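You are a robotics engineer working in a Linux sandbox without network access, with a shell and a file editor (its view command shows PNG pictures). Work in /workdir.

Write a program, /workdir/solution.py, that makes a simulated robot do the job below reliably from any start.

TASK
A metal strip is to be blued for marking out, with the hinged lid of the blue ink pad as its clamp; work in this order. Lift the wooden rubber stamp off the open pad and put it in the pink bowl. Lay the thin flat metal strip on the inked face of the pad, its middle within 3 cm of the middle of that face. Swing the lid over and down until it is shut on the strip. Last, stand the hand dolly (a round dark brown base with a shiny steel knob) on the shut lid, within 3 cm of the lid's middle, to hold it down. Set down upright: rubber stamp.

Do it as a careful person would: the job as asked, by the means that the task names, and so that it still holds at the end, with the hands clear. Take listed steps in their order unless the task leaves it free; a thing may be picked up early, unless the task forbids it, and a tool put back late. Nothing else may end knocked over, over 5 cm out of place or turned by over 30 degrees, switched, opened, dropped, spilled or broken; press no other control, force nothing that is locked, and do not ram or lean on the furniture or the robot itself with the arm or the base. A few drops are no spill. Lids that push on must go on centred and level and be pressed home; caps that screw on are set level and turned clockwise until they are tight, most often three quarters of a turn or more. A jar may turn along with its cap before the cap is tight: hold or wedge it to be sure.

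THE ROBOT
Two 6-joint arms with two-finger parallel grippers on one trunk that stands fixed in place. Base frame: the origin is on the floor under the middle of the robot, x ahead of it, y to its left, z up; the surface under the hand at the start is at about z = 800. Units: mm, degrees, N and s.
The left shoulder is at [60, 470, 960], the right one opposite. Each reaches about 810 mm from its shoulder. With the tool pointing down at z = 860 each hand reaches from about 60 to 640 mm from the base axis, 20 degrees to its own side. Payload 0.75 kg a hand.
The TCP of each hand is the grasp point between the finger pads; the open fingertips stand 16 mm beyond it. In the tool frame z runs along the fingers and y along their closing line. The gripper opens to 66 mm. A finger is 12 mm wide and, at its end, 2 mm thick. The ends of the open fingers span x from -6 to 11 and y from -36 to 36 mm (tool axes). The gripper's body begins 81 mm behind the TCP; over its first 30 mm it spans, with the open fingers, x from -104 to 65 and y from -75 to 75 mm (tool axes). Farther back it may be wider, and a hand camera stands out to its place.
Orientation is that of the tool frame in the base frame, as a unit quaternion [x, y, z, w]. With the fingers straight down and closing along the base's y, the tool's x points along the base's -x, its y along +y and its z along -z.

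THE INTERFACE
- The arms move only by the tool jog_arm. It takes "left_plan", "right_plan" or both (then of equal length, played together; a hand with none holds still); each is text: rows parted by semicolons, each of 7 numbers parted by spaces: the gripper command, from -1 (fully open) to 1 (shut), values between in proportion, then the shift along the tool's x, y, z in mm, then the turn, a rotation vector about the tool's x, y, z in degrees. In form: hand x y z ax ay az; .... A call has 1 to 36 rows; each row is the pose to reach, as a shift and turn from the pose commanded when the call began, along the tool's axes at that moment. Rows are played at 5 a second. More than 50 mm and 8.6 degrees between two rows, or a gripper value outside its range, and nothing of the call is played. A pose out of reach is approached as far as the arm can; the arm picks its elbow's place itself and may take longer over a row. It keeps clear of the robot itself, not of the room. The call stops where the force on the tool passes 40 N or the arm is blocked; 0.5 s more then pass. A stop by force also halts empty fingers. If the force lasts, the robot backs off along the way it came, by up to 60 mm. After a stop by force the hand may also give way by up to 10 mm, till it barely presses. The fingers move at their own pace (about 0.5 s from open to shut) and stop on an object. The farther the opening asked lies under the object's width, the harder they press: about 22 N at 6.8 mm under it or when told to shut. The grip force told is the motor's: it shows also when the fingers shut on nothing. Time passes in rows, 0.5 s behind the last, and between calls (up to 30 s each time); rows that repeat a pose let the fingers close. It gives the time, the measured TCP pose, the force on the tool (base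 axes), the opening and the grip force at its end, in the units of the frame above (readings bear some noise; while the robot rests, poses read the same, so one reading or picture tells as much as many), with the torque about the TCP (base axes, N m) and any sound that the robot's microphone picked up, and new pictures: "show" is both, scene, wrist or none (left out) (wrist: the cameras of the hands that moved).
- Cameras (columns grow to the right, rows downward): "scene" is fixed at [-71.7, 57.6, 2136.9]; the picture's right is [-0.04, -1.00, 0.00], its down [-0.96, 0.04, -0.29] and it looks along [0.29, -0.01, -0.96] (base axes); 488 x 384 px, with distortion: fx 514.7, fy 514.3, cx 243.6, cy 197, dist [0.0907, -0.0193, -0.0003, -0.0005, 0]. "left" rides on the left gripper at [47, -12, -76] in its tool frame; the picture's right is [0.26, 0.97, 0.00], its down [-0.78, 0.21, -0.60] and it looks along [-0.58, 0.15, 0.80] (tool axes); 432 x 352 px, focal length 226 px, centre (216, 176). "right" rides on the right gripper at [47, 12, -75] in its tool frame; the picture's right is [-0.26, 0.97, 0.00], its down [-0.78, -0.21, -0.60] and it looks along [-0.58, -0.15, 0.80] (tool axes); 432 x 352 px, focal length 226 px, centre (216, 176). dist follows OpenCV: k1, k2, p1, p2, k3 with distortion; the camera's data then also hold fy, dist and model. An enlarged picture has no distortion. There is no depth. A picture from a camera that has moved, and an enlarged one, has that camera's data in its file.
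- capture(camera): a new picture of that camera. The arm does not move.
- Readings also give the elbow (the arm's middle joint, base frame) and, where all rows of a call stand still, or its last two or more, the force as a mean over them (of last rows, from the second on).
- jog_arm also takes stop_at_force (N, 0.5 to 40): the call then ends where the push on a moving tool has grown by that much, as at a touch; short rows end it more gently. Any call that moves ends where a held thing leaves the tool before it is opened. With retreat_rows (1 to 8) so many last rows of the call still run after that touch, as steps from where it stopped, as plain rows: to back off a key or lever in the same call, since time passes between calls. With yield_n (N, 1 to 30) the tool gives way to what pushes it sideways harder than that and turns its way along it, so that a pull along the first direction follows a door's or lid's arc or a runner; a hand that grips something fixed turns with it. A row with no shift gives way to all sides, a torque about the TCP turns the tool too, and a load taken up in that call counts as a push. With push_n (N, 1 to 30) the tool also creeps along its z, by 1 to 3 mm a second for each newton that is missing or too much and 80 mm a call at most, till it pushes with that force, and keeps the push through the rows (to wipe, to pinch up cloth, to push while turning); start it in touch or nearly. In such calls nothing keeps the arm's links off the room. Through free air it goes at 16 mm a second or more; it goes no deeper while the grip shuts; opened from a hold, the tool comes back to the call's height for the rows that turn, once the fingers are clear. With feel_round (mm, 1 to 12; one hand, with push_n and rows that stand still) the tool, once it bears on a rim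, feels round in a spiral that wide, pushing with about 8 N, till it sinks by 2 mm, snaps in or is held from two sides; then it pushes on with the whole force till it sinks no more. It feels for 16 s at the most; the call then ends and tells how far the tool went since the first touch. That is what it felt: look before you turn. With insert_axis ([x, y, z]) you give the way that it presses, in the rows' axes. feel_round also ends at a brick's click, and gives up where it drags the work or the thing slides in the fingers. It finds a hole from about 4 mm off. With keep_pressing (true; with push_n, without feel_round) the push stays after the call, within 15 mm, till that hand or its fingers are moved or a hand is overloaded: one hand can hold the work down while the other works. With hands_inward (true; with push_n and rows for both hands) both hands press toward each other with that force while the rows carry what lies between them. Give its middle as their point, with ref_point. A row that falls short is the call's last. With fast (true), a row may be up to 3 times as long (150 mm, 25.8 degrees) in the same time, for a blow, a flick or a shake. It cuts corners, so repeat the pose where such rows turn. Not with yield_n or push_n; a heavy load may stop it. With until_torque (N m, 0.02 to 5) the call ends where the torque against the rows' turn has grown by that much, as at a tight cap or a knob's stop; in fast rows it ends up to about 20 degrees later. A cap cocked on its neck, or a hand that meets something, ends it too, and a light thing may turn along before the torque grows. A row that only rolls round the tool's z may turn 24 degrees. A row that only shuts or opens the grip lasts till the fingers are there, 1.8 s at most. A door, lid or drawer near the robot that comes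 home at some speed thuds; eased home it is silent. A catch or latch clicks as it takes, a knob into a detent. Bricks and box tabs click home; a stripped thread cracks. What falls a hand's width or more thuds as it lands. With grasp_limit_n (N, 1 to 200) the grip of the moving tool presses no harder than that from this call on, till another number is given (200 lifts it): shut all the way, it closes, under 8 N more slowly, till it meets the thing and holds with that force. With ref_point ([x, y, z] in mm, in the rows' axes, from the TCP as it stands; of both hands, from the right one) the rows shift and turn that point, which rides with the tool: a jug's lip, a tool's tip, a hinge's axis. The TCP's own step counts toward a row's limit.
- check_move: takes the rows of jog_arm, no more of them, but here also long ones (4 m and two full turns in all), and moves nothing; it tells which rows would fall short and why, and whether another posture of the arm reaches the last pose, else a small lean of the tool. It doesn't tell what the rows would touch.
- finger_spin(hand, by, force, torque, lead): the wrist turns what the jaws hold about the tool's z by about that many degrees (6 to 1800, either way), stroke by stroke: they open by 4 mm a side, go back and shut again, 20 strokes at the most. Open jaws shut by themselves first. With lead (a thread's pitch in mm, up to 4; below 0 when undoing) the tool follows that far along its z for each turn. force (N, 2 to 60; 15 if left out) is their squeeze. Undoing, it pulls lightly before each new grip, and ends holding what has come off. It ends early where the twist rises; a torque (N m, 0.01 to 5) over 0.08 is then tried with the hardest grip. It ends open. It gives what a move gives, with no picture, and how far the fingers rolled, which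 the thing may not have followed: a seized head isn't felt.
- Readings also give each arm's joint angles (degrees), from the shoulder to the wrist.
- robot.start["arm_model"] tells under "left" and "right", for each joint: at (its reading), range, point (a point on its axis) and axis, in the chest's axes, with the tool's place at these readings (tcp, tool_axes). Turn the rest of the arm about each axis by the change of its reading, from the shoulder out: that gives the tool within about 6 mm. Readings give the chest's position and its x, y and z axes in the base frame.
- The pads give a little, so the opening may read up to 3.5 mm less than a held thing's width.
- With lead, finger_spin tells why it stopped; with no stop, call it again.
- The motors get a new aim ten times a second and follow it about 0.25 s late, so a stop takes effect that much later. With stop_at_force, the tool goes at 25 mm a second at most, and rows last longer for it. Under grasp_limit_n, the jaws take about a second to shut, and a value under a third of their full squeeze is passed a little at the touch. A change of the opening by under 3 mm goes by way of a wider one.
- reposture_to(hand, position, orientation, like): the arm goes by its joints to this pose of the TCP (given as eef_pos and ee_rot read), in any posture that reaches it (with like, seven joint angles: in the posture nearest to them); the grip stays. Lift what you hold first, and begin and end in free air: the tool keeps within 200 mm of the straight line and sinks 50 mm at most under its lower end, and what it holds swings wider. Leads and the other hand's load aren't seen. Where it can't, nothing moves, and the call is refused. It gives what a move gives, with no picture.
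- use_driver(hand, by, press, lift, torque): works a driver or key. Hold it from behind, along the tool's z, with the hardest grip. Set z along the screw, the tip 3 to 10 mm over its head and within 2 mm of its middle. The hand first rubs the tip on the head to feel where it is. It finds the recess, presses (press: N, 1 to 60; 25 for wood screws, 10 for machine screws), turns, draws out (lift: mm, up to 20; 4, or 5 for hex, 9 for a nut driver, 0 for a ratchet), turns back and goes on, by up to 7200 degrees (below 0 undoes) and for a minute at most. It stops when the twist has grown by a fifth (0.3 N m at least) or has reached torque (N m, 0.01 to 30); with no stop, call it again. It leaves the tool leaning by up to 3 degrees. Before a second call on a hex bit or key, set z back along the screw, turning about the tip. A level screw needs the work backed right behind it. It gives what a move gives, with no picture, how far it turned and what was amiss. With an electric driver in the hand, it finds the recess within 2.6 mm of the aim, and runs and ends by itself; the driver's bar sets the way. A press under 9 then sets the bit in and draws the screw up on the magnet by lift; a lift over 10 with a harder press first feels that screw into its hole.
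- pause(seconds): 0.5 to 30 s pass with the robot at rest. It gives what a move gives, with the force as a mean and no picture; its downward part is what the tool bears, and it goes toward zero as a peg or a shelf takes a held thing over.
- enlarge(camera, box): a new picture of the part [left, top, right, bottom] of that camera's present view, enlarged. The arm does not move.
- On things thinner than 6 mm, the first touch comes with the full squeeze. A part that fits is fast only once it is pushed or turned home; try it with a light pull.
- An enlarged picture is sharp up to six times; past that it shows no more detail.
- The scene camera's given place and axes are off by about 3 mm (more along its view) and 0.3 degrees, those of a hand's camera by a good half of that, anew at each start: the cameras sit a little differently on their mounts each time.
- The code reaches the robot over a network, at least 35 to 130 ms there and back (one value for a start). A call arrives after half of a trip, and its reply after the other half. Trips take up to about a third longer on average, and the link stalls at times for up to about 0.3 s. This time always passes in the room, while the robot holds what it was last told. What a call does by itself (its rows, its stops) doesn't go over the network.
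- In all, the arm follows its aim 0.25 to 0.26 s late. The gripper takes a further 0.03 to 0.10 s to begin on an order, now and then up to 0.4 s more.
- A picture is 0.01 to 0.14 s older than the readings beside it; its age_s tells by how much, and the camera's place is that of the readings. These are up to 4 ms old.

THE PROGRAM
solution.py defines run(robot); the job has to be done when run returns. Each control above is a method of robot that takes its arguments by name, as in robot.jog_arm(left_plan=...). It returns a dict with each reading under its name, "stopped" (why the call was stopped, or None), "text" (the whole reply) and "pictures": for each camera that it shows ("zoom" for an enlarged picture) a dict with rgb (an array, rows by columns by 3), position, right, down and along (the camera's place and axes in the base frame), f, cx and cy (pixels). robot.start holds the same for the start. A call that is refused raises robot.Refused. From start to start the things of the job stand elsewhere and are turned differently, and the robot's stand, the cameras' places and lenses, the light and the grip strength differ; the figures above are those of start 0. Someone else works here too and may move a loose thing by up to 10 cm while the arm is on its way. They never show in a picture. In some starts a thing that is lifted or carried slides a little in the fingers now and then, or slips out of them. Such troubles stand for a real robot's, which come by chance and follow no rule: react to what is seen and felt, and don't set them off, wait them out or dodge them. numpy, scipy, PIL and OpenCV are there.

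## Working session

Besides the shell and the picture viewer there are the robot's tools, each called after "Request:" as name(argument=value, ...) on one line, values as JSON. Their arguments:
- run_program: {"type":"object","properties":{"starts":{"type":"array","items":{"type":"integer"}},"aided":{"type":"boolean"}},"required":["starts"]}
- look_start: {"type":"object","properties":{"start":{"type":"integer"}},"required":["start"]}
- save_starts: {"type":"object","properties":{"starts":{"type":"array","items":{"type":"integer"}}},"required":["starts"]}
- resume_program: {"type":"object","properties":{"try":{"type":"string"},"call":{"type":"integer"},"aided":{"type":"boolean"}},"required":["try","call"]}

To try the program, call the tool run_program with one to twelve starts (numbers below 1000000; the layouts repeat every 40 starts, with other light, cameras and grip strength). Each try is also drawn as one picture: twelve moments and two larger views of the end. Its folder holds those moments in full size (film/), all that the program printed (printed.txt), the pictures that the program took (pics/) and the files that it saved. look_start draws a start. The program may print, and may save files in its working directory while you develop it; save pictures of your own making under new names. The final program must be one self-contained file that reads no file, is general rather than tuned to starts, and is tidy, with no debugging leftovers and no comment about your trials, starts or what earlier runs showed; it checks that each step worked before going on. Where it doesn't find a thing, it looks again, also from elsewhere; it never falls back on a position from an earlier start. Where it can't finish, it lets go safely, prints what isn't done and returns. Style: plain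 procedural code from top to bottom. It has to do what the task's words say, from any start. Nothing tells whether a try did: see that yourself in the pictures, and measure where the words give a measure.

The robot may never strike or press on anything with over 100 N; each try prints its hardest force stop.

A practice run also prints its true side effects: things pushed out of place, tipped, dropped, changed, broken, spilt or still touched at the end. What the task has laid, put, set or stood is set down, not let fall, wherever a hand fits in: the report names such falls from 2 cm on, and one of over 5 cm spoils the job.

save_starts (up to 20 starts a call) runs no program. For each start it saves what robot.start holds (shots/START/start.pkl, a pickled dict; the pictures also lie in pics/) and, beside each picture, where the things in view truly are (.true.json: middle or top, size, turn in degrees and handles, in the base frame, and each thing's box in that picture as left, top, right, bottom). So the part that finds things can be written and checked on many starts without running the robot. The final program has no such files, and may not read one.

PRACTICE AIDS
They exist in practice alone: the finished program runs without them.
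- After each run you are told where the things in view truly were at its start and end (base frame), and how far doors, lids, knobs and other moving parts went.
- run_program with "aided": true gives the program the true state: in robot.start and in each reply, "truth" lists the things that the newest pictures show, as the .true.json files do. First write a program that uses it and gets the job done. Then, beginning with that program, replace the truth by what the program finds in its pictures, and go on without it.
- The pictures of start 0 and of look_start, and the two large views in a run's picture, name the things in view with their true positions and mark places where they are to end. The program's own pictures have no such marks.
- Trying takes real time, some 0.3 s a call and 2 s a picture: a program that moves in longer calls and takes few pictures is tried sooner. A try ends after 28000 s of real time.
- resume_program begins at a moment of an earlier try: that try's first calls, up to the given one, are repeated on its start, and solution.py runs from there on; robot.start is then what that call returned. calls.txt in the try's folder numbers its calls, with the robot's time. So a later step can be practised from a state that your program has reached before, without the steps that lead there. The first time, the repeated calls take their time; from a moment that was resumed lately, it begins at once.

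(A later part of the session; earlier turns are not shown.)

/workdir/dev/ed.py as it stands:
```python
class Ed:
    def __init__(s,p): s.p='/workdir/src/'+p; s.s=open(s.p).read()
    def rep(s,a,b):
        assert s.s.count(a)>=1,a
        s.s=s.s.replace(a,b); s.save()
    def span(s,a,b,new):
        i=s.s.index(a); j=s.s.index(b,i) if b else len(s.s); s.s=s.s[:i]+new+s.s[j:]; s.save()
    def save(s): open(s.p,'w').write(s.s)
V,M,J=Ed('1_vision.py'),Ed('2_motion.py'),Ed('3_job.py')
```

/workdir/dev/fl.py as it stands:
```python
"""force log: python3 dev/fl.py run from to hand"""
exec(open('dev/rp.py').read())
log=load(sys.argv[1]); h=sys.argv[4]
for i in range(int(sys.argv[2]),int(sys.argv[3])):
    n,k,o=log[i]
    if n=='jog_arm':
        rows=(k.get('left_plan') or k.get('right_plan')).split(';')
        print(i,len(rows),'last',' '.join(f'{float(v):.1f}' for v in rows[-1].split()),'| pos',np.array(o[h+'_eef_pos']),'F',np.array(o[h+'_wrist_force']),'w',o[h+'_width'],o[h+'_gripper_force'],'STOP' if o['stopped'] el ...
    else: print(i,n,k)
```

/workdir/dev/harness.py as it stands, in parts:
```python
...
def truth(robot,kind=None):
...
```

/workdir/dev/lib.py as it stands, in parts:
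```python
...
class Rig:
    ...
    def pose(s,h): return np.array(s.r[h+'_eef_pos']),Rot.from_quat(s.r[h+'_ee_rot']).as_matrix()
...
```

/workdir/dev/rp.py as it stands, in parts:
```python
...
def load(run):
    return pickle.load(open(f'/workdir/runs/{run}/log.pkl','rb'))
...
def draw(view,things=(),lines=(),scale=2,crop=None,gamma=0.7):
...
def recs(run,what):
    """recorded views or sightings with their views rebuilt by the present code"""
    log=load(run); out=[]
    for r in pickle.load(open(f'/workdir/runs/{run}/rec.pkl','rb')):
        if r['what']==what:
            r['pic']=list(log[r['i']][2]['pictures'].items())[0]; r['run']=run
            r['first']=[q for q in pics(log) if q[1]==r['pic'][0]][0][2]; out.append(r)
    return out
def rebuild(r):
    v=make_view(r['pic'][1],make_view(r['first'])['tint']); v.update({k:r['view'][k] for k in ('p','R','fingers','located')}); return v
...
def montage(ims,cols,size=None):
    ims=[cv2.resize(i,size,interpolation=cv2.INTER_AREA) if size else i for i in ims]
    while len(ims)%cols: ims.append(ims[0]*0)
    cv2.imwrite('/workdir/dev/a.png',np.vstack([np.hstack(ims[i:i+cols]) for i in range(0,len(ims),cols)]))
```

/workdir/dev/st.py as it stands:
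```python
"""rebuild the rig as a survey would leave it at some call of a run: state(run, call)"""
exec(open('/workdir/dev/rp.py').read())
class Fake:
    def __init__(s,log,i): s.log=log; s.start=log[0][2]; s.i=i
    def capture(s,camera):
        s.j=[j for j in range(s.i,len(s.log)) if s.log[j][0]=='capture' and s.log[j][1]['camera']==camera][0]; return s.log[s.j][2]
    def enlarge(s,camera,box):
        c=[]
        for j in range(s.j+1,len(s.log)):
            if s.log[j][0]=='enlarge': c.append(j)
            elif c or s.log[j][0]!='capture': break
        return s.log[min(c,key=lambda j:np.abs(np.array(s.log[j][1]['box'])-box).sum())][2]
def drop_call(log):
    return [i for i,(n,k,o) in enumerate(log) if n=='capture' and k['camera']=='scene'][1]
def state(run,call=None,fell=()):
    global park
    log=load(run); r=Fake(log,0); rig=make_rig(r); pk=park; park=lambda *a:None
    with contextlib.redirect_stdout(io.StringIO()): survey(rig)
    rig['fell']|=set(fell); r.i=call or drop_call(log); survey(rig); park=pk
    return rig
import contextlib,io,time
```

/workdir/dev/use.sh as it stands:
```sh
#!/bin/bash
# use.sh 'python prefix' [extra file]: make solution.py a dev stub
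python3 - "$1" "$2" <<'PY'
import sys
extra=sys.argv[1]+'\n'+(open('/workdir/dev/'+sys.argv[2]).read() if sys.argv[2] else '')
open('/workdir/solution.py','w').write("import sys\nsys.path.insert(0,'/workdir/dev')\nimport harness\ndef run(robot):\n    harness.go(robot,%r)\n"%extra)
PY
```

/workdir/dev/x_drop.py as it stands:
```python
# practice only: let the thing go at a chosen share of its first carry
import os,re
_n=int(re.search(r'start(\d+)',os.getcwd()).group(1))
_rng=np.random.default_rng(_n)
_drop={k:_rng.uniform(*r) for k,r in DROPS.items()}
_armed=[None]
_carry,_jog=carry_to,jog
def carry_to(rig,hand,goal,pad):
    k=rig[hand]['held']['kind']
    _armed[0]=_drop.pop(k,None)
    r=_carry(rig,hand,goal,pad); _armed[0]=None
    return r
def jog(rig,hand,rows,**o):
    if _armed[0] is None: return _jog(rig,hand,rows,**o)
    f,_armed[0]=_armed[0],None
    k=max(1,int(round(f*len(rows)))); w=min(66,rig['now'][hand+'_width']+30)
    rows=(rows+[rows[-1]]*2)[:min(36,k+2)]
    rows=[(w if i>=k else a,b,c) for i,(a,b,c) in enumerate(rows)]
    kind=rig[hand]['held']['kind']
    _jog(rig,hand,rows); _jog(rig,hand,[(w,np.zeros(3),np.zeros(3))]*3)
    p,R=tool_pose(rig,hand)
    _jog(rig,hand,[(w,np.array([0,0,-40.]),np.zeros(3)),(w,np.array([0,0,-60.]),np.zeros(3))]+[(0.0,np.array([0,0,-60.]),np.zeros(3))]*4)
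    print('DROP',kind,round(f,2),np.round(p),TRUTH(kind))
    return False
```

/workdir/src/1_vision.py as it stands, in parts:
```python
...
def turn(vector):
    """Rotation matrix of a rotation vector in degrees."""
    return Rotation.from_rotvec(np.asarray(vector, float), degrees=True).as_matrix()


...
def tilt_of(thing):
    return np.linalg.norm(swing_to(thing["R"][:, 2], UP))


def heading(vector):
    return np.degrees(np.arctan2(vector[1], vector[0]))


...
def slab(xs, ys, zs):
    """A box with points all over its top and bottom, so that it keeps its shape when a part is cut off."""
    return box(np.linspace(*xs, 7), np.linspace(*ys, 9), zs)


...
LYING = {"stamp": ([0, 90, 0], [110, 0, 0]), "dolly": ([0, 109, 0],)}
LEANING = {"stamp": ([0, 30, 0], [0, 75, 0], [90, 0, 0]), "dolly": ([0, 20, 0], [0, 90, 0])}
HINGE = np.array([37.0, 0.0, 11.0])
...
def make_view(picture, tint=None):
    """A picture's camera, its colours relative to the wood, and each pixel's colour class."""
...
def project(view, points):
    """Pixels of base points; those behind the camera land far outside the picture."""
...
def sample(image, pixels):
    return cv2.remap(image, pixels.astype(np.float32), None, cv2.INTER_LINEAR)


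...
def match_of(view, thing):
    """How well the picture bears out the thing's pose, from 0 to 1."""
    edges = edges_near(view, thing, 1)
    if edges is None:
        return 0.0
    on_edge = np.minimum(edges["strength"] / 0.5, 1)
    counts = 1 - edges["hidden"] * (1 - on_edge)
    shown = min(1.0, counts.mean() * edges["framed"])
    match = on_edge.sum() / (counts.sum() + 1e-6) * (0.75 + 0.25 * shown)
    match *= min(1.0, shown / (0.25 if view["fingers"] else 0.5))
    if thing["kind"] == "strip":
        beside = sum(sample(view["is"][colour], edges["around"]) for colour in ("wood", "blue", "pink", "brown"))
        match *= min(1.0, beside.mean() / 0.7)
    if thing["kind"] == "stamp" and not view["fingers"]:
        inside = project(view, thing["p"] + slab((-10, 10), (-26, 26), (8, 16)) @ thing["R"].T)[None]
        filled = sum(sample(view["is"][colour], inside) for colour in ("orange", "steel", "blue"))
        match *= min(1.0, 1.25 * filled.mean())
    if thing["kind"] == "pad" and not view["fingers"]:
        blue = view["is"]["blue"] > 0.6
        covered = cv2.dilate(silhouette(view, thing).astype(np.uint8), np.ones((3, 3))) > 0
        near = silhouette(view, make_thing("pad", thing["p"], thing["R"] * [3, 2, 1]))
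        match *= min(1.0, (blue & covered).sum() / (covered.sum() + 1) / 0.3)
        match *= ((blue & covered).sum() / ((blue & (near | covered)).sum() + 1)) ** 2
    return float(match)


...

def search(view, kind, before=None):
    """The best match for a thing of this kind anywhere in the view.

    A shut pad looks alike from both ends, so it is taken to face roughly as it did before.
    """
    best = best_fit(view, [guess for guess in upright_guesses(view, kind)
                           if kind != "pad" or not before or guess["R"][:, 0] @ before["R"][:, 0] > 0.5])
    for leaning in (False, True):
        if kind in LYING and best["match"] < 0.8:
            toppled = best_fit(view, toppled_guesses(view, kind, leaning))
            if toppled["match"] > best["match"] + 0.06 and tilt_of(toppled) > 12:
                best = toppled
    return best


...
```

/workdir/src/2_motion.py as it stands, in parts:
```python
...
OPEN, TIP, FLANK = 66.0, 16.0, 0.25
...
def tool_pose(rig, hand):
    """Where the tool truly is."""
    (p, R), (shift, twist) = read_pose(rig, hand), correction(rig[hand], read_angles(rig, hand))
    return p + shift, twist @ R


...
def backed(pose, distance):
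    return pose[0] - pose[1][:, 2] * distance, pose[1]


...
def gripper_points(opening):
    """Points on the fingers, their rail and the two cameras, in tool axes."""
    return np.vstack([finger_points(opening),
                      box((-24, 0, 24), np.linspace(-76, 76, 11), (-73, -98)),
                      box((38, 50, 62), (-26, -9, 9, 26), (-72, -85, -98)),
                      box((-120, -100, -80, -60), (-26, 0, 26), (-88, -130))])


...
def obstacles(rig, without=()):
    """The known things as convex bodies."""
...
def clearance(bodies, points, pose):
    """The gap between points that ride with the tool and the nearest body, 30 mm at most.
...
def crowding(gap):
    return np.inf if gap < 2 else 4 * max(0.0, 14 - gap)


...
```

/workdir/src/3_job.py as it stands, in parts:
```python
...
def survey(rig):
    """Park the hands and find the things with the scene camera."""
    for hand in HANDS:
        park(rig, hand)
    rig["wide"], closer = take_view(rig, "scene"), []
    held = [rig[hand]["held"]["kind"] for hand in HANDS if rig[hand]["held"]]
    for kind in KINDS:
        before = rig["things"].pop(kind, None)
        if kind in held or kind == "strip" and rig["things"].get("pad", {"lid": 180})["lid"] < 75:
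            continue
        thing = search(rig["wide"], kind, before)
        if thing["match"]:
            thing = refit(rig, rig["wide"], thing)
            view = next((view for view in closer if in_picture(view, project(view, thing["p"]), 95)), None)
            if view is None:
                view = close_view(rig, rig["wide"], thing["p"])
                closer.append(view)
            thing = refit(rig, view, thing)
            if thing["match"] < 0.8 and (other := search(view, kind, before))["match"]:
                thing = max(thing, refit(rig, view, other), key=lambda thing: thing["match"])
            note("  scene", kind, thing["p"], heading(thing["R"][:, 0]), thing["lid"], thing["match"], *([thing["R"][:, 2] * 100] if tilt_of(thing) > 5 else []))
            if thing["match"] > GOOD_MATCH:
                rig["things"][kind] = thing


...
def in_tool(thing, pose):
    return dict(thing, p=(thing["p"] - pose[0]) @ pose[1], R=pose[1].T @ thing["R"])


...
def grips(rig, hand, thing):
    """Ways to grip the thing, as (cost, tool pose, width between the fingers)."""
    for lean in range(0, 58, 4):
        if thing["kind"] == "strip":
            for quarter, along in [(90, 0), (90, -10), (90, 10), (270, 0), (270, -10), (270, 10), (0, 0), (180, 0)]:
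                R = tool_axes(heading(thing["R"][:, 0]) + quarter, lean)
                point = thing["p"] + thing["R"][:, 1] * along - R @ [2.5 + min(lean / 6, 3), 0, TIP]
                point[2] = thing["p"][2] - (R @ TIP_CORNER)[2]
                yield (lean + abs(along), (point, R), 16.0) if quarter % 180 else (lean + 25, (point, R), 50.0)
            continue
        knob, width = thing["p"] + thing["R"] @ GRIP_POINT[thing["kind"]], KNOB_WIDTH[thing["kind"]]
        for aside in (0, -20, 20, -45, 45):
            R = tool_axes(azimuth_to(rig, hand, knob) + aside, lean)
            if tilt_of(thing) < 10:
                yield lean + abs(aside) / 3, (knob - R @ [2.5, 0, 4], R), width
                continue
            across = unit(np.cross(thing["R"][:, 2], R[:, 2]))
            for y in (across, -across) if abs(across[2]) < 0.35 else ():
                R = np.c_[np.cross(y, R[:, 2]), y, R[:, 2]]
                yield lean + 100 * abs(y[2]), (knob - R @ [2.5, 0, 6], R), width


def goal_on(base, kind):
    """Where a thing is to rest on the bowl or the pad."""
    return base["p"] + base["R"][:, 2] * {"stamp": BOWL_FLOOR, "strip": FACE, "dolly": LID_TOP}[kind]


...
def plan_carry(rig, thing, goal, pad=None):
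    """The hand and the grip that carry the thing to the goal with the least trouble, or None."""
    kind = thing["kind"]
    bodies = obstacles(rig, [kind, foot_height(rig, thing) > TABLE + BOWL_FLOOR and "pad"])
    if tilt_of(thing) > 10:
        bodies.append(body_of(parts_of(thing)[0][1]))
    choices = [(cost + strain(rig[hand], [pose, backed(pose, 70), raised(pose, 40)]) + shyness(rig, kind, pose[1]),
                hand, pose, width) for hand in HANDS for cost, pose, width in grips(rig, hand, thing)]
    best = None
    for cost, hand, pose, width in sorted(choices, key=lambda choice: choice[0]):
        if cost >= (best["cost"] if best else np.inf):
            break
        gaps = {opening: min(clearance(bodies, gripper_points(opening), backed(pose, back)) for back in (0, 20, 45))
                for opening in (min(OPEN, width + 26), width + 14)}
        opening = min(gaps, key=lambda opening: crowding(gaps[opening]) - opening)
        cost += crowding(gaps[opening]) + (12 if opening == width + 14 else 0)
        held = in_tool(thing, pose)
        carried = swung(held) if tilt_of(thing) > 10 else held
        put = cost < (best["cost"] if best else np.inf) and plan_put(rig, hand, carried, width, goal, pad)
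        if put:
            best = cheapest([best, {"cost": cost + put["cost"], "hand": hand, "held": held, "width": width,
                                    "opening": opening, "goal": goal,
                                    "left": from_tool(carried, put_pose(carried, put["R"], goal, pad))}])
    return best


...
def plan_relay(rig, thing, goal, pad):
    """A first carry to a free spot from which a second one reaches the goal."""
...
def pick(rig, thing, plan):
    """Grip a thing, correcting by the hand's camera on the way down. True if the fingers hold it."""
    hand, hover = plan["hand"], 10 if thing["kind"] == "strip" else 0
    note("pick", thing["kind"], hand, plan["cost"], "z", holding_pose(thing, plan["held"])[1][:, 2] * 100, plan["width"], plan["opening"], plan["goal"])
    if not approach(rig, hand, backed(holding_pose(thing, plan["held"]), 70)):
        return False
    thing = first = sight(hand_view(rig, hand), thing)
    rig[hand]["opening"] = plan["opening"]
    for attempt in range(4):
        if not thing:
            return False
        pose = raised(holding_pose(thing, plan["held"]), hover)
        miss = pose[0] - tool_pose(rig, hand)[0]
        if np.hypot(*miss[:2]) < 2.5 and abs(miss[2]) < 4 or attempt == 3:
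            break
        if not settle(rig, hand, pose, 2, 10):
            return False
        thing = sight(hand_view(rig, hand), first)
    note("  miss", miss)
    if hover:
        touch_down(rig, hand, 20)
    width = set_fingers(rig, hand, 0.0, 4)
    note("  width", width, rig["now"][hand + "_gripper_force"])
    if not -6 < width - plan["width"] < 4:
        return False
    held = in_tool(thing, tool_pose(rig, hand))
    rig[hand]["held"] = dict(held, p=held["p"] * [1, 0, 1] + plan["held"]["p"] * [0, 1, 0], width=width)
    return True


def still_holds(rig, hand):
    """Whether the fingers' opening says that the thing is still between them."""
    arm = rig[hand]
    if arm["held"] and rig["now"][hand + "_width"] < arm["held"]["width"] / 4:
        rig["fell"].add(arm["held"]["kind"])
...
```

```bash
cd /workdir && for n in 213 216; do echo "== $n"; sed -n '/^STEP strip 1/,$p' runs/032_start$n/debug.txt | grep -v "scene bowl\|scene stamp\|scene dolly\|locate" | cut -c1-140 | head -36; done
```

```text
== 213
STEP strip 1 clock 47.4
pick strip left 4.8 z [  0.1  -7.  -99.8] 16.0 42.0 [379.7  -1.7 813. ]
  sight strip [-0.1  0.4  0.5] [-0.  -0.  -0.1] 1.0
  sight strip [ 0.1 -0.  -0.3] [ 0.  -0.  -0.1] 1.0
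  miss [-0.3  0.8  0.9]
  width 14.8 33.4
  hold [ 3.3 -0.7 19.1] [-0.2  0.5 -0.3] 0.91 14.8
DROP strip 0.81 [376.  23. 855.] [([339.0, 20.0, 801.0], -163.0, 0)]
  LOST
  scene pad [313.1 -54.3 800. ] 9.1 135.17 0.99
  scene strip [336.4  19.4 800. ] 107.0 0.0 1.0
STEP strip 2 clock 85.5
pick strip left 91.1 z [  4.1 -13.3 -99. ] 50.0 66.0 [313.1 -54.3 813. ]
  sight strip [-0.4  0.4  0.9] [-0. -0. -0.] 1.0
  sight strip [-0.3  1.1  0.3] [-0.  -0.  -0.4] 0.94
  miss [ 0.2  1.5 -0.8]
  width 48.8 32.4
  hold [ 9.9 -0.6 19. ] [-0.7 -1.6 -0.7] 0.97 48.8
  hold [10.8 -0.1 18.7] [ 2.1 -2.5  1.6] 0.98 48.8
  sight pad [ 1.3 -2.9 -1.3] [-0.   0.  -0.1] 0.94 135.17 140.64
  touch True [ 1.  -1.9  1.8] tilt 6.4
  scene pad [313.1 -57.6 800. ] 9.5 139.04 0.99
  scene strip [314.4 -58.1 813. ] -23.5 0.0 1.0
== 216
STEP strip 1 clock 43.2
pick strip left 4.0 z [  -0.   -0. -100.] 16.0 42.0 [410.8  51.3 813. ]
  sight strip [-0.2  1.1  1.5] [-0. -0.  0.] 1.0
  sight strip [-0.2  0.3  0.6] [ 0. -0. -0.] 1.0
  miss [-1.2  1.7  0.2]
  width 14.8 31.3
  hold [ 3.1 -1.  16.2] [-0.4  1.3 -0.6] 0.91 14.8
DROP strip 0.92 [408.  49. 864.] [([390.0, 59.0, 814.0], -71.0, 0)]
  LOST
  scene pad [410.8  51.3 800. ] -0.1 120.81 0.93
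  scene strip [393.2  60.3 813. ] 19.0 0.0 1.0
STEP strip 2 clock 79.3
pick strip left 4.0 z [   0.   -0. -100.] 16.0 42.0 [410.8  51.3 813. ]
  sight strip [-0.7  1.1  3. ] [-0.  -0.  -0.1] 1.0
  sight strip [6.  0.3 2.6] [-0.  -0.   2.5] 0.69
  sight strip [5.3 2.2 2.5] [-0.  -0.   2.4] 0.66
  sight strip [5.9 0.3 2.6] [-0. -0.  3.] 0.68
  miss [ 1.  -1.6  0. ]
  width 0.0 24.0
  scene pad [390.8  42.8 800. ] 1.5 125.23 0.94
  scene strip [406.3  28.9 813. ] -12.9 0.0 1.0
STEP strip 3 clock 109.8
pick strip left 54.5 z [   0.   -0. -100.] 50.0 66.0 [390.8  42.8 813. ]
  sight strip [-1.2  0.2  3.3] [ 0.  -0.   0.1] 1.0
  sight strip [-1.6  1.   1.2] [-0.  -0.  -0.4] 0.99
  miss [-0.1  0.9  2.4]
  width 48.9 30.3
  hold [ 2.6  0.1 13. ] [-2.2 -1.5 -1.2] 0.93 48.9
  hold [ 2.6 -0.3 13.5] [1.2 0.8 0.5] 0.93 48.9
  sight pad [-0.7 -7.3 -2.1] [ 0.  0. -0.] 0.94 125.23 124.65
  touch True [0.8 1.4 6.7] tilt 0.3
  scene pad [391.1  36.3 800. ] 1.8 126.26 0.93
  scene strip [392.6  33.3 813. ] -32.7 0.0 1.0
```

```bash
cd /workdir && python - <<'EOF'
exec(open('dev/rp.py').read())
ims=[]
run='032_start216'; R=recs(run,'sight'); R=[r for r in R if r['thing']['kind']=='strip'][2:6]
for r in R[:3]:
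    print(r['i']); ims.append(draw(rebuild(r),[r['seen']] if r['seen'] else [],scale=1))
run='032_start213'; log=load(run); V=[r for r in recs(run,'view')]
i=[i for i,(n,k,o) in enumerate(log) if n=='capture' and k['camera']=='scene' ][2]
print(i,[r['i'] for r in V])
for r in [r for r in V if i-9<r['i']<i+3][:2]: ims.append(draw(rebuild(r),[r['things']['pad']],scale=1)); print(r['i'])
p=log[i][2]['pictures']['scene']; ims.append(draw(make_view(p),scale=2,crop=([380,0,800],432,352)))
montage(ims,3)
EOF
python dev/fl.py 032_start213 48 62 left | cut -c1-150;  python dev/fl.py 032_start216 70 82 left | cut -c1-150
```

```text
63
65
68
58 [9, 11, 13, 16, 18, 36, 38, 41, 50, 54, 63, 65, 68, 78, 80]
50
54
48 5 last 1.0 0.0 0.0 0.0 0.0 0.0 0.0 | pos [465.7 261.1 815.6] F [ 8.9 -4.  11.7] w 14.8 33.4 
49 4 last 1.0 -3.0 9.8 -42.1 -2.6 -0.6 -0.1 | pos [465.5 263.1 835.9] F [-0.1 -1.  -8.8] w 14.8 32.9 
50 capture {'camera': 'left'}
51 19 last -0.4 -251.0 -74.3 7.2 -1.2 0.1 -31.1 | pos [380.4  18.  852. ] F [-6.7 10.2  2.4] w 44.8 0.1 
52 3 last -0.4 0.0 0.0 0.0 0.0 0.0 0.0 | pos [380.4  17.9 852. ] F [-5.1  9.8  2.7] w 44.8 0.2 
53 6 last 1.0 0.0 0.0 -60.0 0.0 0.0 0.0 | pos [373.8  23.1 886.9] F [ 0.3  1.  -8.7] w 0.0 25.6 
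54 capture {'camera': 'left'}
55 5 last 0.8 0.0 0.0 0.0 0.0 0.0 0.0 | pos [373.9  22.5 888.4] F [ 4.9 -6.5 -6.5] w 6.0 0.1 
56 5 last 0.8 -2.3 5.1 -85.4 -0.4 -2.6 -0.1 | pos [373.9  23.8 972.1] F [-0.7  1.3 -9.9] w 6.0 0.1 
57 15 last -1.0 448.8 100.7 -89.3 -2.5 8.2 -59.3 | pos [ 252.9  471.5 1034.9] F [12.4  0.2  5.6] w 66.0 0.0 
58 capture {'camera': 'scene'}
59 enlarge {'camera': 'scene', 'box': [167, 85, 341, 222]}
60 enlarge {'camera': 'scene', 'box': [61, 71, 232, 206]}
61 enlarge {'camera': 'scene', 'box': [177, 49, 348, 184]}
70 capture {'camera': 'left'}
71 1 last -0.3 6.0 -2.0 26.9 0.8 2.5 -0.0 | pos [395.4  56.  839.7] F [ 3.3 -3.7  5.1] w 42.0 0.0 
72 1 last -0.3 0.0 -0.0 2.5 -0.0 -0.0 -0.0 | pos [395.2  55.8 836.8] F [ 1.7 -4.7  6.2] w 42.0 0.1 
73 1 last -0.3 0.0 -0.0 2.5 -0.0 -0.0 -0.0 | pos [395.5  56.2 833.7] F [ 1.4 -2.1  4.8] w 42.0 0.0 
74 1 last -0.3 0.0 -0.0 2.5 -0.0 0.0 -0.0 | pos [396.2  55.9 832.1] F [ 2.5 -4.1  6.4] w 42.0 0.1 
75 1 last -0.3 0.0 -0.0 2.5 0.0 0.0 -0.0 | pos [396.   55.9 830.4] F [ 2.4 -4.4  6.3] w 42.0 0.1 
76 1 last -0.3 0.0 -0.0 2.5 -0.0 0.0 -0.0 | pos [396.4  55.9 829. ] F [ 2.9 -3.9  9.1] w 42.0 0.0 
77 1 last -0.3 0.0 -0.0 2.5 -0.0 0.0 -0.0 | pos [396.6  55.8 828.9] F [ 2.6 -3.8 11.5] w 41.9 0.0 
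78 1 last -0.3 -0.0 -0.0 -5.7 0.0 0.0 0.0 | pos [396.7  55.7 829. ] F [-9.  10.6  3.5] w 41.9 0.1 
79 5 last 1.0 0.0 0.0 0.0 0.0 0.0 0.0 | pos [397.6  56.5 828.7] F [-8.8 10.2  4.6] w 0.0 24.0 
80 5 last 0.8 0.0 0.0 0.0 0.0 0.0 0.0 | pos [397.7  56.1 828.7] F [ 10.3 -12.3   3.2] w 6.4 0.0 
81 5 last 0.8 -5.8 1.9 -89.8 -0.9 -2.8 0.0 | pos [397.4  56.2 890.6] F [-1.1  1.7 -8.8] w 6.6 0.0 
```

View /workdir/dev/a.png

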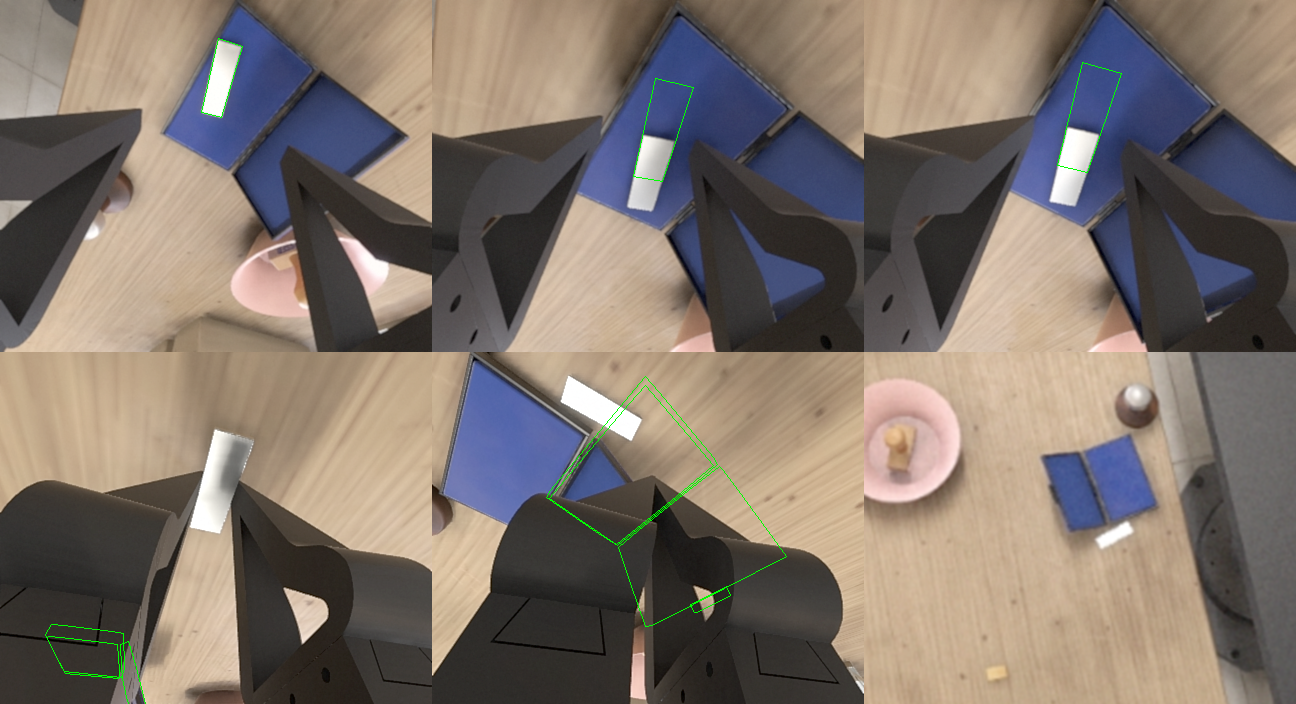

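```bash
cd /workdir && cat >> dev/rp.py <<'EOF'
def tru(o,name):
    T=o.get('truth')
    if not T: return None
    T=T['things'] if isinstance(T,dict) and 'things' in T else T
    if isinstance(T,dict): T=[t for v in T.values() for t in (v['things'] if isinstance(v,dict) else v)]
    return ([tuple(t.get(a) for a in ('centre','yaw','tilt','now')) for t in T if t['name']==name or name in('stamp','offcut','dolly') and name in t['name']] or [None])[0]
EOF
python - <<'EOF'
exec(open('dev/rp.py').read())
for run,rng in (('032_start213',range(30,60)),('032_start216',range(56,86))):
    log=load(run)
    for i in rng:
        if log[i][0]=='capture': print(i,log[i][1]['camera'],tru(log[i][2],'ink pad'),tru(log[i][2],'ink pad lid'),tru(log[i][2],'offcut'))
log=load('032_start213'); V={r['i']:r for r in recs('032_start213','view')}
r=V[50]; p0,R0=r['tool']; pad=r['things']['pad']
bodies=obstacles({'things':{'pad':pad}})
for row in log[51][1]['left_plan'].split(';'):
    v=np.array(row.split(),float); pose=(p0+R0@v[1:4],R0@turn(v[4:]))
    print(pose[0],round(heading(pose[1][:,1])),round((1-v[0])*33),round(clearance(bodies,gripper_points(max(15,(1-v[0])*33)),pose),1))
EOF
```

```text
30 scene ([382.0, -2.0, 806.0], -90.0, 0, None) ([444.0, -1.0, 840.0], None, None, 121.2) ([467.0, 265.0, 801.0], -90.0, 0, None)
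36 left ([382.0, -2.0, 806.0], -90.0, 0, None) ([444.0, -1.0, 840.0], None, None, 121.2) ([467.0, 265.0, 801.0], -90.0, 0, None)
38 left ([382.0, -2.0, 806.0], -90.0, 0, None) ([444.0, -1.0, 840.0], None, None, 121.2) ([467.0, 265.0, 801.0], -90.0, 0, None)
41 left ([382.0, -2.0, 806.0], -90.0, 0, None) ([444.0, -1.0, 840.0], None, None, 121.2) ([467.0, 265.0, 801.0], -90.0, 0, None)
50 left ([382.0, -2.0, 806.0], -90.0, 0, None) ([444.0, -1.0, 840.0], None, None, 121.2) ([466.0, 267.0, 822.0], -90.0, 1, None)
54 left ([315.0, -54.0, 806.0], -82.0, 0, None) ([383.0, -44.0, 833.0], None, None, 135.4) ([339.0, 20.0, 801.0], -163.0, 0, None)
58 scene ([315.0, -54.0, 806.0], -82.0, 0, None) ([383.0, -44.0, 833.0], None, None, 135.4) ([339.0, 20.0, 801.0], -163.0, 0, None)
56 scene ([408.0, 50.0, 806.0], -90.0, 0, None) ([469.0, 50.0, 840.0], None, None, 120.7) ([390.0, 59.0, 814.0], -71.0, 0, None)
61 left ([408.0, 50.0, 806.0], -90.0, 0, None) ([469.0, 50.0, 840.0], None, None, 120.7) ([390.0, 59.0, 814.0], -71.0, 0, None)
63 left ([408.0, 50.0, 806.0], -90.0, 0, None) ([469.0, 50.0, 840.0], None, None, 120.7) ([390.0, 59.0, 814.0], -71.0, 0, None)
65 left ([408.0, 50.0, 806.0], -90.0, 0, None) ([469.0, 50.0, 840.0], None, None, 120.7) ([407.0, 34.0, 814.0], -68.0, 0, None)
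68 left ([408.0, 50.0, 806.0], -90.0, 0, None) ([469.0, 50.0, 840.0], None, None, 120.7) ([407.0, 34.0, 814.0], -68.0, 0, None)
70 left ([408.0, 50.0, 806.0], -90.0, 0, None) ([469.0, 50.0, 840.0], None, None, 120.7) ([407.0, 34.0, 814.0], -68.0, 0, None)
83 scene ([388.0, 41.0, 806.0], -88.0, 0, None) ([452.0, 43.0, 839.0], None, None, 124.9) ([404.0, 28.0, 814.0], -103.0, 0, None)
[461.3 265.2 841.3] 1 0 30.0
[451.4 250.5 824.1] 2 0 30.0
[446.9 236.2 824.7] 4 0 30.0
[443.9 221.  825.4] 6 0 30.0
[438.3 206.9 826.1] 7 0 30.0
[432.3 192.9 826.8] 9 0 30.0
[425.9 178.9 827.5] 11 0 30.0
[419.4 165.  828.3] 13 0 30.0
[411.  152.4 828.9] 15 0 30.0
[404.6 138.6 829.7] 16 0 30.0
[398.6 124.6 830.4] 18 0 30.0
[393.2 110.5 831. ] 20 0 30.0
[389.   96.4 835.6] 22 0 30.0
[385.7  81.9 836.1] 23 0 20.5
[384.   67.2 840.5] 25 0 11.8
[383.6  52.2 840.8] 27 0 11.2
[384.7  36.8 841. ] 29 0 11.4
[387.3  21.2 841. ] 31 45 11.3
[389.9  13.3 850. ] 32 45 15.3
```

```bash
cd /workdir && python - <<'EOF'
exec(open('dev/rp.py').read())
log=load('032_start213')
for i in (51,52,53): print(i,[l for l in log[i][2]['text'].split('\n') if not l.startswith(('left_','right_','chest'))])
plan=log[51][1]['left_plan']
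rows=plan.split(';')
shut=';'.join('1.000 '+r.split(' ',1)[1] for r in rows)
open('solution.py','w').write(f'''import sys
sys.path.insert(0,'/workdir/dev')
import harness
def run(robot):
    print(harness.truth(robot))
    o=robot.jog_arm(left_plan={shut!r})
    print(o['stopped'],o['left_eef_pos'],o['left_width'],harness.truth(robot),harness.truth(robot,'strip'))
    o=robot.jog_arm(left_plan="-0.36 0 0 0 0 0 0;-0.36 0 0 0 0 0 0;-0.36 0 0 0 0 0 0")
    print(o['stopped'],o['left_eef_pos'],o['left_width'],harness.truth(robot),harness.truth(robot,'strip'))
''')
EOF
sed -n 48,55p runs/032_start213/calls.txt
```

```text
51 ['clock: 74.2', "left joints allow a turn about the tool's z of: [170.0, -180.0]"]
52 ['clock: 75.4', "left joints allow a turn about the tool's z of: [170.0, -180.0]"]
53 ['clock: 77.4', "left joints allow a turn about the tool's z of: [170.0, -180.0]"]
48 67.2 s jog_arm
49 68.7 s jog_arm
50 68.8 s capture
51 74.2 s jog_arm
52 75.4 s jog_arm
53 77.4 s jog_arm
54 77.5 s capture
55 77.7 s capture
```

Request:
resume_program(try="032_start213", call=50, aided=true)

```text
start 213: the program ran to its end; ended at 76 s after 7 calls; force stops 0; side effects: none; picture: runs/033_start213/film.png
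truly, at the start (base frame, mm): rubber stamp middle [372.0, 0.0, 851.0], turned -90.0 degrees; pink bowl top [596.0, -157.0, 804.0], turned -63.0 degrees; aluminium offcut middle [467.0, 265.0, 801.0], turned -90.0 degrees; ink pad middle [382.0, 0.0, 806.0], turned -90.0 degrees; ink pad lid middle [443.0, 0.0, 841.0], turned to 120.6 degrees (shut 0.0, open 170.0); hand dolly middle [271.0, -149.0, 831.0], turned -163.0 degrees; wood chip middle [532.0, 170.0, 802.0], turned -90.0 degrees; pink bowl middle [596.0, -157.0, 828.0], turned -63.0 degrees
truly, at the end (base frame, mm): rubber stamp middle [597.0, -156.0, 842.0], turned -112.0 degrees; pink bowl top [597.0, -157.0, 804.0], turned -62.0 degrees; aluminium offcut middle [382.0, 24.0, 814.0], turned -59.0 degrees; ink pad middle [382.0, -2.0, 806.0], turned -90.0 degrees; ink pad lid middle [444.0, -1.0, 840.0], turned to 121.2 degrees (shut 0.0, open 170.0); hand dolly middle [271.0, -149.0, 831.0], turned -163.0 degrees; wood chip middle [532.0, 170.0, 802.0], turned -90.0 degrees; pink bowl middle [597.0, -157.0, 828.0], turned -62.0 degrees
truly, parts that move: ink pad lid turns from 0 (shut) to 170 (open) degrees: 120.6 at the start, 120.6 to 121.2 on the way, 121.2 at the end
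([382.0, -2.0, 806.0], -90.0, 0, 121.2)
None [381.2, 19.2, 852.6] 14.8 ([382.0, -2.0, 806.0], -90.0, 0, 121.2) [([381.0, 25.0, 839.0], -59.0, 1)]
None [381.4, 18.1, 852.9] 44.8 ([382.0, -2.0, 806.0], -90.0, 0, 121.2) [([382.0, 24.0, 814.0], -59.0, 0)]
```

```bash
cd /workdir && cat runs/033*/printed.txt
```

```text
([382.0, -2.0, 806.0], -90.0, 0, 121.2)
None [381.2, 19.2, 852.6] 14.8 ([382.0, -2.0, 806.0], -90.0, 0, 121.2) [([381.0, 25.0, 839.0], -59.0, 1)]
None [381.4, 18.1, 852.9] 44.8 ([382.0, -2.0, 806.0], -90.0, 0, 121.2) [([382.0, 24.0, 814.0], -59.0, 0)]
```

```bash
cd /workdir && cat > /tmp/e.py <<'EOF'
exec(open('/workdir/dev/ed.py').read())
V.rep('''        match *= min(1.0, beside.mean() / 0.7)
''','''        inside = project(view, thing["p"] + slab((-5, 5), (-22, 22), (3, 3)) @ thing["R"].T)[None]
        bare = sum(sample(view["is"][colour], inside) for colour in ("wood", "blue"))
        match *= min(1.0, beside.mean() / 0.7) * min(1.0, 1.15 - 1.15 * bare.mean())
''')
V.rep('''LEANING = {"stamp": ([0, 30, 0], [0, 75, 0], [90, 0, 0]),''','''LEANING = {"stamp": ([0, 30, 0], [0, 75, 0], [22, 0, 0], [90, 0, 0]),''')
V.rep('''def search(view, kind, before=None):
    """The best match for a thing of this kind anywhere in the view.
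''','''def search(view, kind, before=None, fell=False):
    """The best match for a thing of this kind anywhere in the view.
''')
V.rep('''        if kind in LYING and best["match"] < 0.8:''','''        if kind in LYING and best["match"] < (0.94 if fell else 0.8):''')
J.rep('''            if thing["match"] < 0.8 and (other := search(view, kind, before))["match"]:
''','''            fell = kind in rig["fell"]
            if (fell or thing["match"] < 0.8) and (other := search(view, kind, before, fell))["match"]:
''')
M.rep('''    return np.inf if gap < 2 else 4 * max(0.0, 14 - gap)''','''    return np.inf if gap < 0 else 4 * max(0.0, 14 - gap) + 30 * max(0.0, 3 - gap)''')
J.rep('''                yield lean + 100 * abs(y[2]), (knob - R @ [2.5, 0, 6], R), width
''','''                for shallower in (0, 5):
                    yield lean + 100 * abs(y[2]) + 4 * shallower, (knob - R @ [2.5, 0, 6 + shallower], R), width
''')
J.rep('''        gaps = {opening: min(clearance(bodies, gripper_points(opening), backed(pose, back)) for back in (0, 20, 45))
                for opening in (min(OPEN, width + 26), width + 14)}
        opening = min(gaps, key=lambda opening: crowding(gaps[opening]) - opening)
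        cost += crowding(gaps[opening]) + (12 if opening == width + 14 else 0)
''','''        extra, opening = min((price + crowding(min(clearance(bodies, gripper_points(opening), backed(pose, back))
                                                   for back in (0, 20, 45))), opening)
                             for price, opening in ((0, min(OPEN, width + 26)), (12, width + 14), (40, width + 8)))
        cost += extra
''')
J.rep('''    if not -6 < width - plan["width"] < 4:
        return False
    held = in_tool(thing, tool_pose(rig, hand))
    rig[hand]["held"] = dict(held, p=held["p"] * [1, 0, 1] + plan["held"]["p"] * [0, 1, 0], width=width)
    return True
''','''    held = in_tool(thing, tool_pose(rig, hand))
    held.update(p=held["p"] * [1, 0, 1] + plan["held"]["p"] * [0, 1, 0], width=width)
    if thing["kind"] == "strip" and 0.8 < width < 5:
        # The strip has flipped onto its edge. Set down with the hand rolled aside, it will fall flat.
        rig[hand]["held"] = dict(held, R=turn([30 if hand == "left" else -30, 0, 0]) @ held["R"])
    elif -6 < width - plan["width"] < 4:
        rig[hand]["held"] = held
    return rig[hand]["held"] is not None
''')
EOF
python /tmp/e.py; python - <<'EOF'
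exec(open('dev/st.py').read())
for n in (201,203,209,208,200):
    t=time.time()
    with contextlib.redirect_stdout(io.StringIO()): rig=state(f'031_start{n}',fell=['stamp'])
    t1=time.time()-t
    thing=rig['things']['stamp']; base=rig['things']['bowl']; t=time.time()
    a=plan_carry(rig,thing,goal_on(base,'stamp'),base); b=plan_relay(rig,thing,goal_on(base,'stamp'),base)
    print(n,thing['p'],round(tilt_of(thing)),round(thing['match'],2),[p and (p['hand'],round(p['cost']),p['opening']) for p in (a,b)],round(t1),round(time.time()-t))
# strip sightings under the new match
import os
worst=[]
for d in sorted(glob.glob('runs/027*')+glob.glob('runs/032*')+glob.glob('runs/030*')):
    for r in recs(os.path.basename(d),'sight'):
        if r['thing']['kind']=='strip' and r['seen']:
            m=match_of(rebuild(r),r['seen'])
            if m<r['seen']['match']-0.02: print(d,r['i'],round(r['seen']['match'],2),round(m,2))
EOF
```

```text
201 [ 653.4 -173.   818.5] 90 0.82 [None, None] 6 1
203 [310.9  20.5 814.5] 90 0.99 [None, ('right', 146, 54.0)] 4 24
209 [499.9 -48.1 809.8] 23 0.97 [None, ('right', 65, 54.0)] 7 17
208 [ 556.8 -165.8  804. ] 0 0.85 [('right', 12, 54.0), ('right', 44, 54.0)] 5 2
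200 [448.8 -69.4 800. ] 0 0.99 [('right', 19, 54.0), ('right', 50, 54.0)] 3 2
runs/032_start216 65 0.69 0.4
runs/032_start216 68 0.66 0.34
runs/032_start216 70 0.68 0.37
runs/032_start220 63 0.66 0.34
runs/032_start220 65 0.66 0.34
```

```bash
cd /workdir && dev/use.sh "DROPS={'stamp':(0.0,1.0),'dolly':(0.5,1.0)}" x_drop.py; cat > dev/sum.sh <<'EOF'
#!/bin/bash
for d in runs/$1*; do echo "== $d: $(grep STEP $d/debug.txt | awk '{printf "%s ", $2}')"; grep -h "^DROP\|^!!\|Not done\|Trace\|Error" $d/debug.txt | grep -v "thud" | cut -c1-130 | head -7; done
EOF
chmod +x dev/sum.sh
```

```text
(no output)
```

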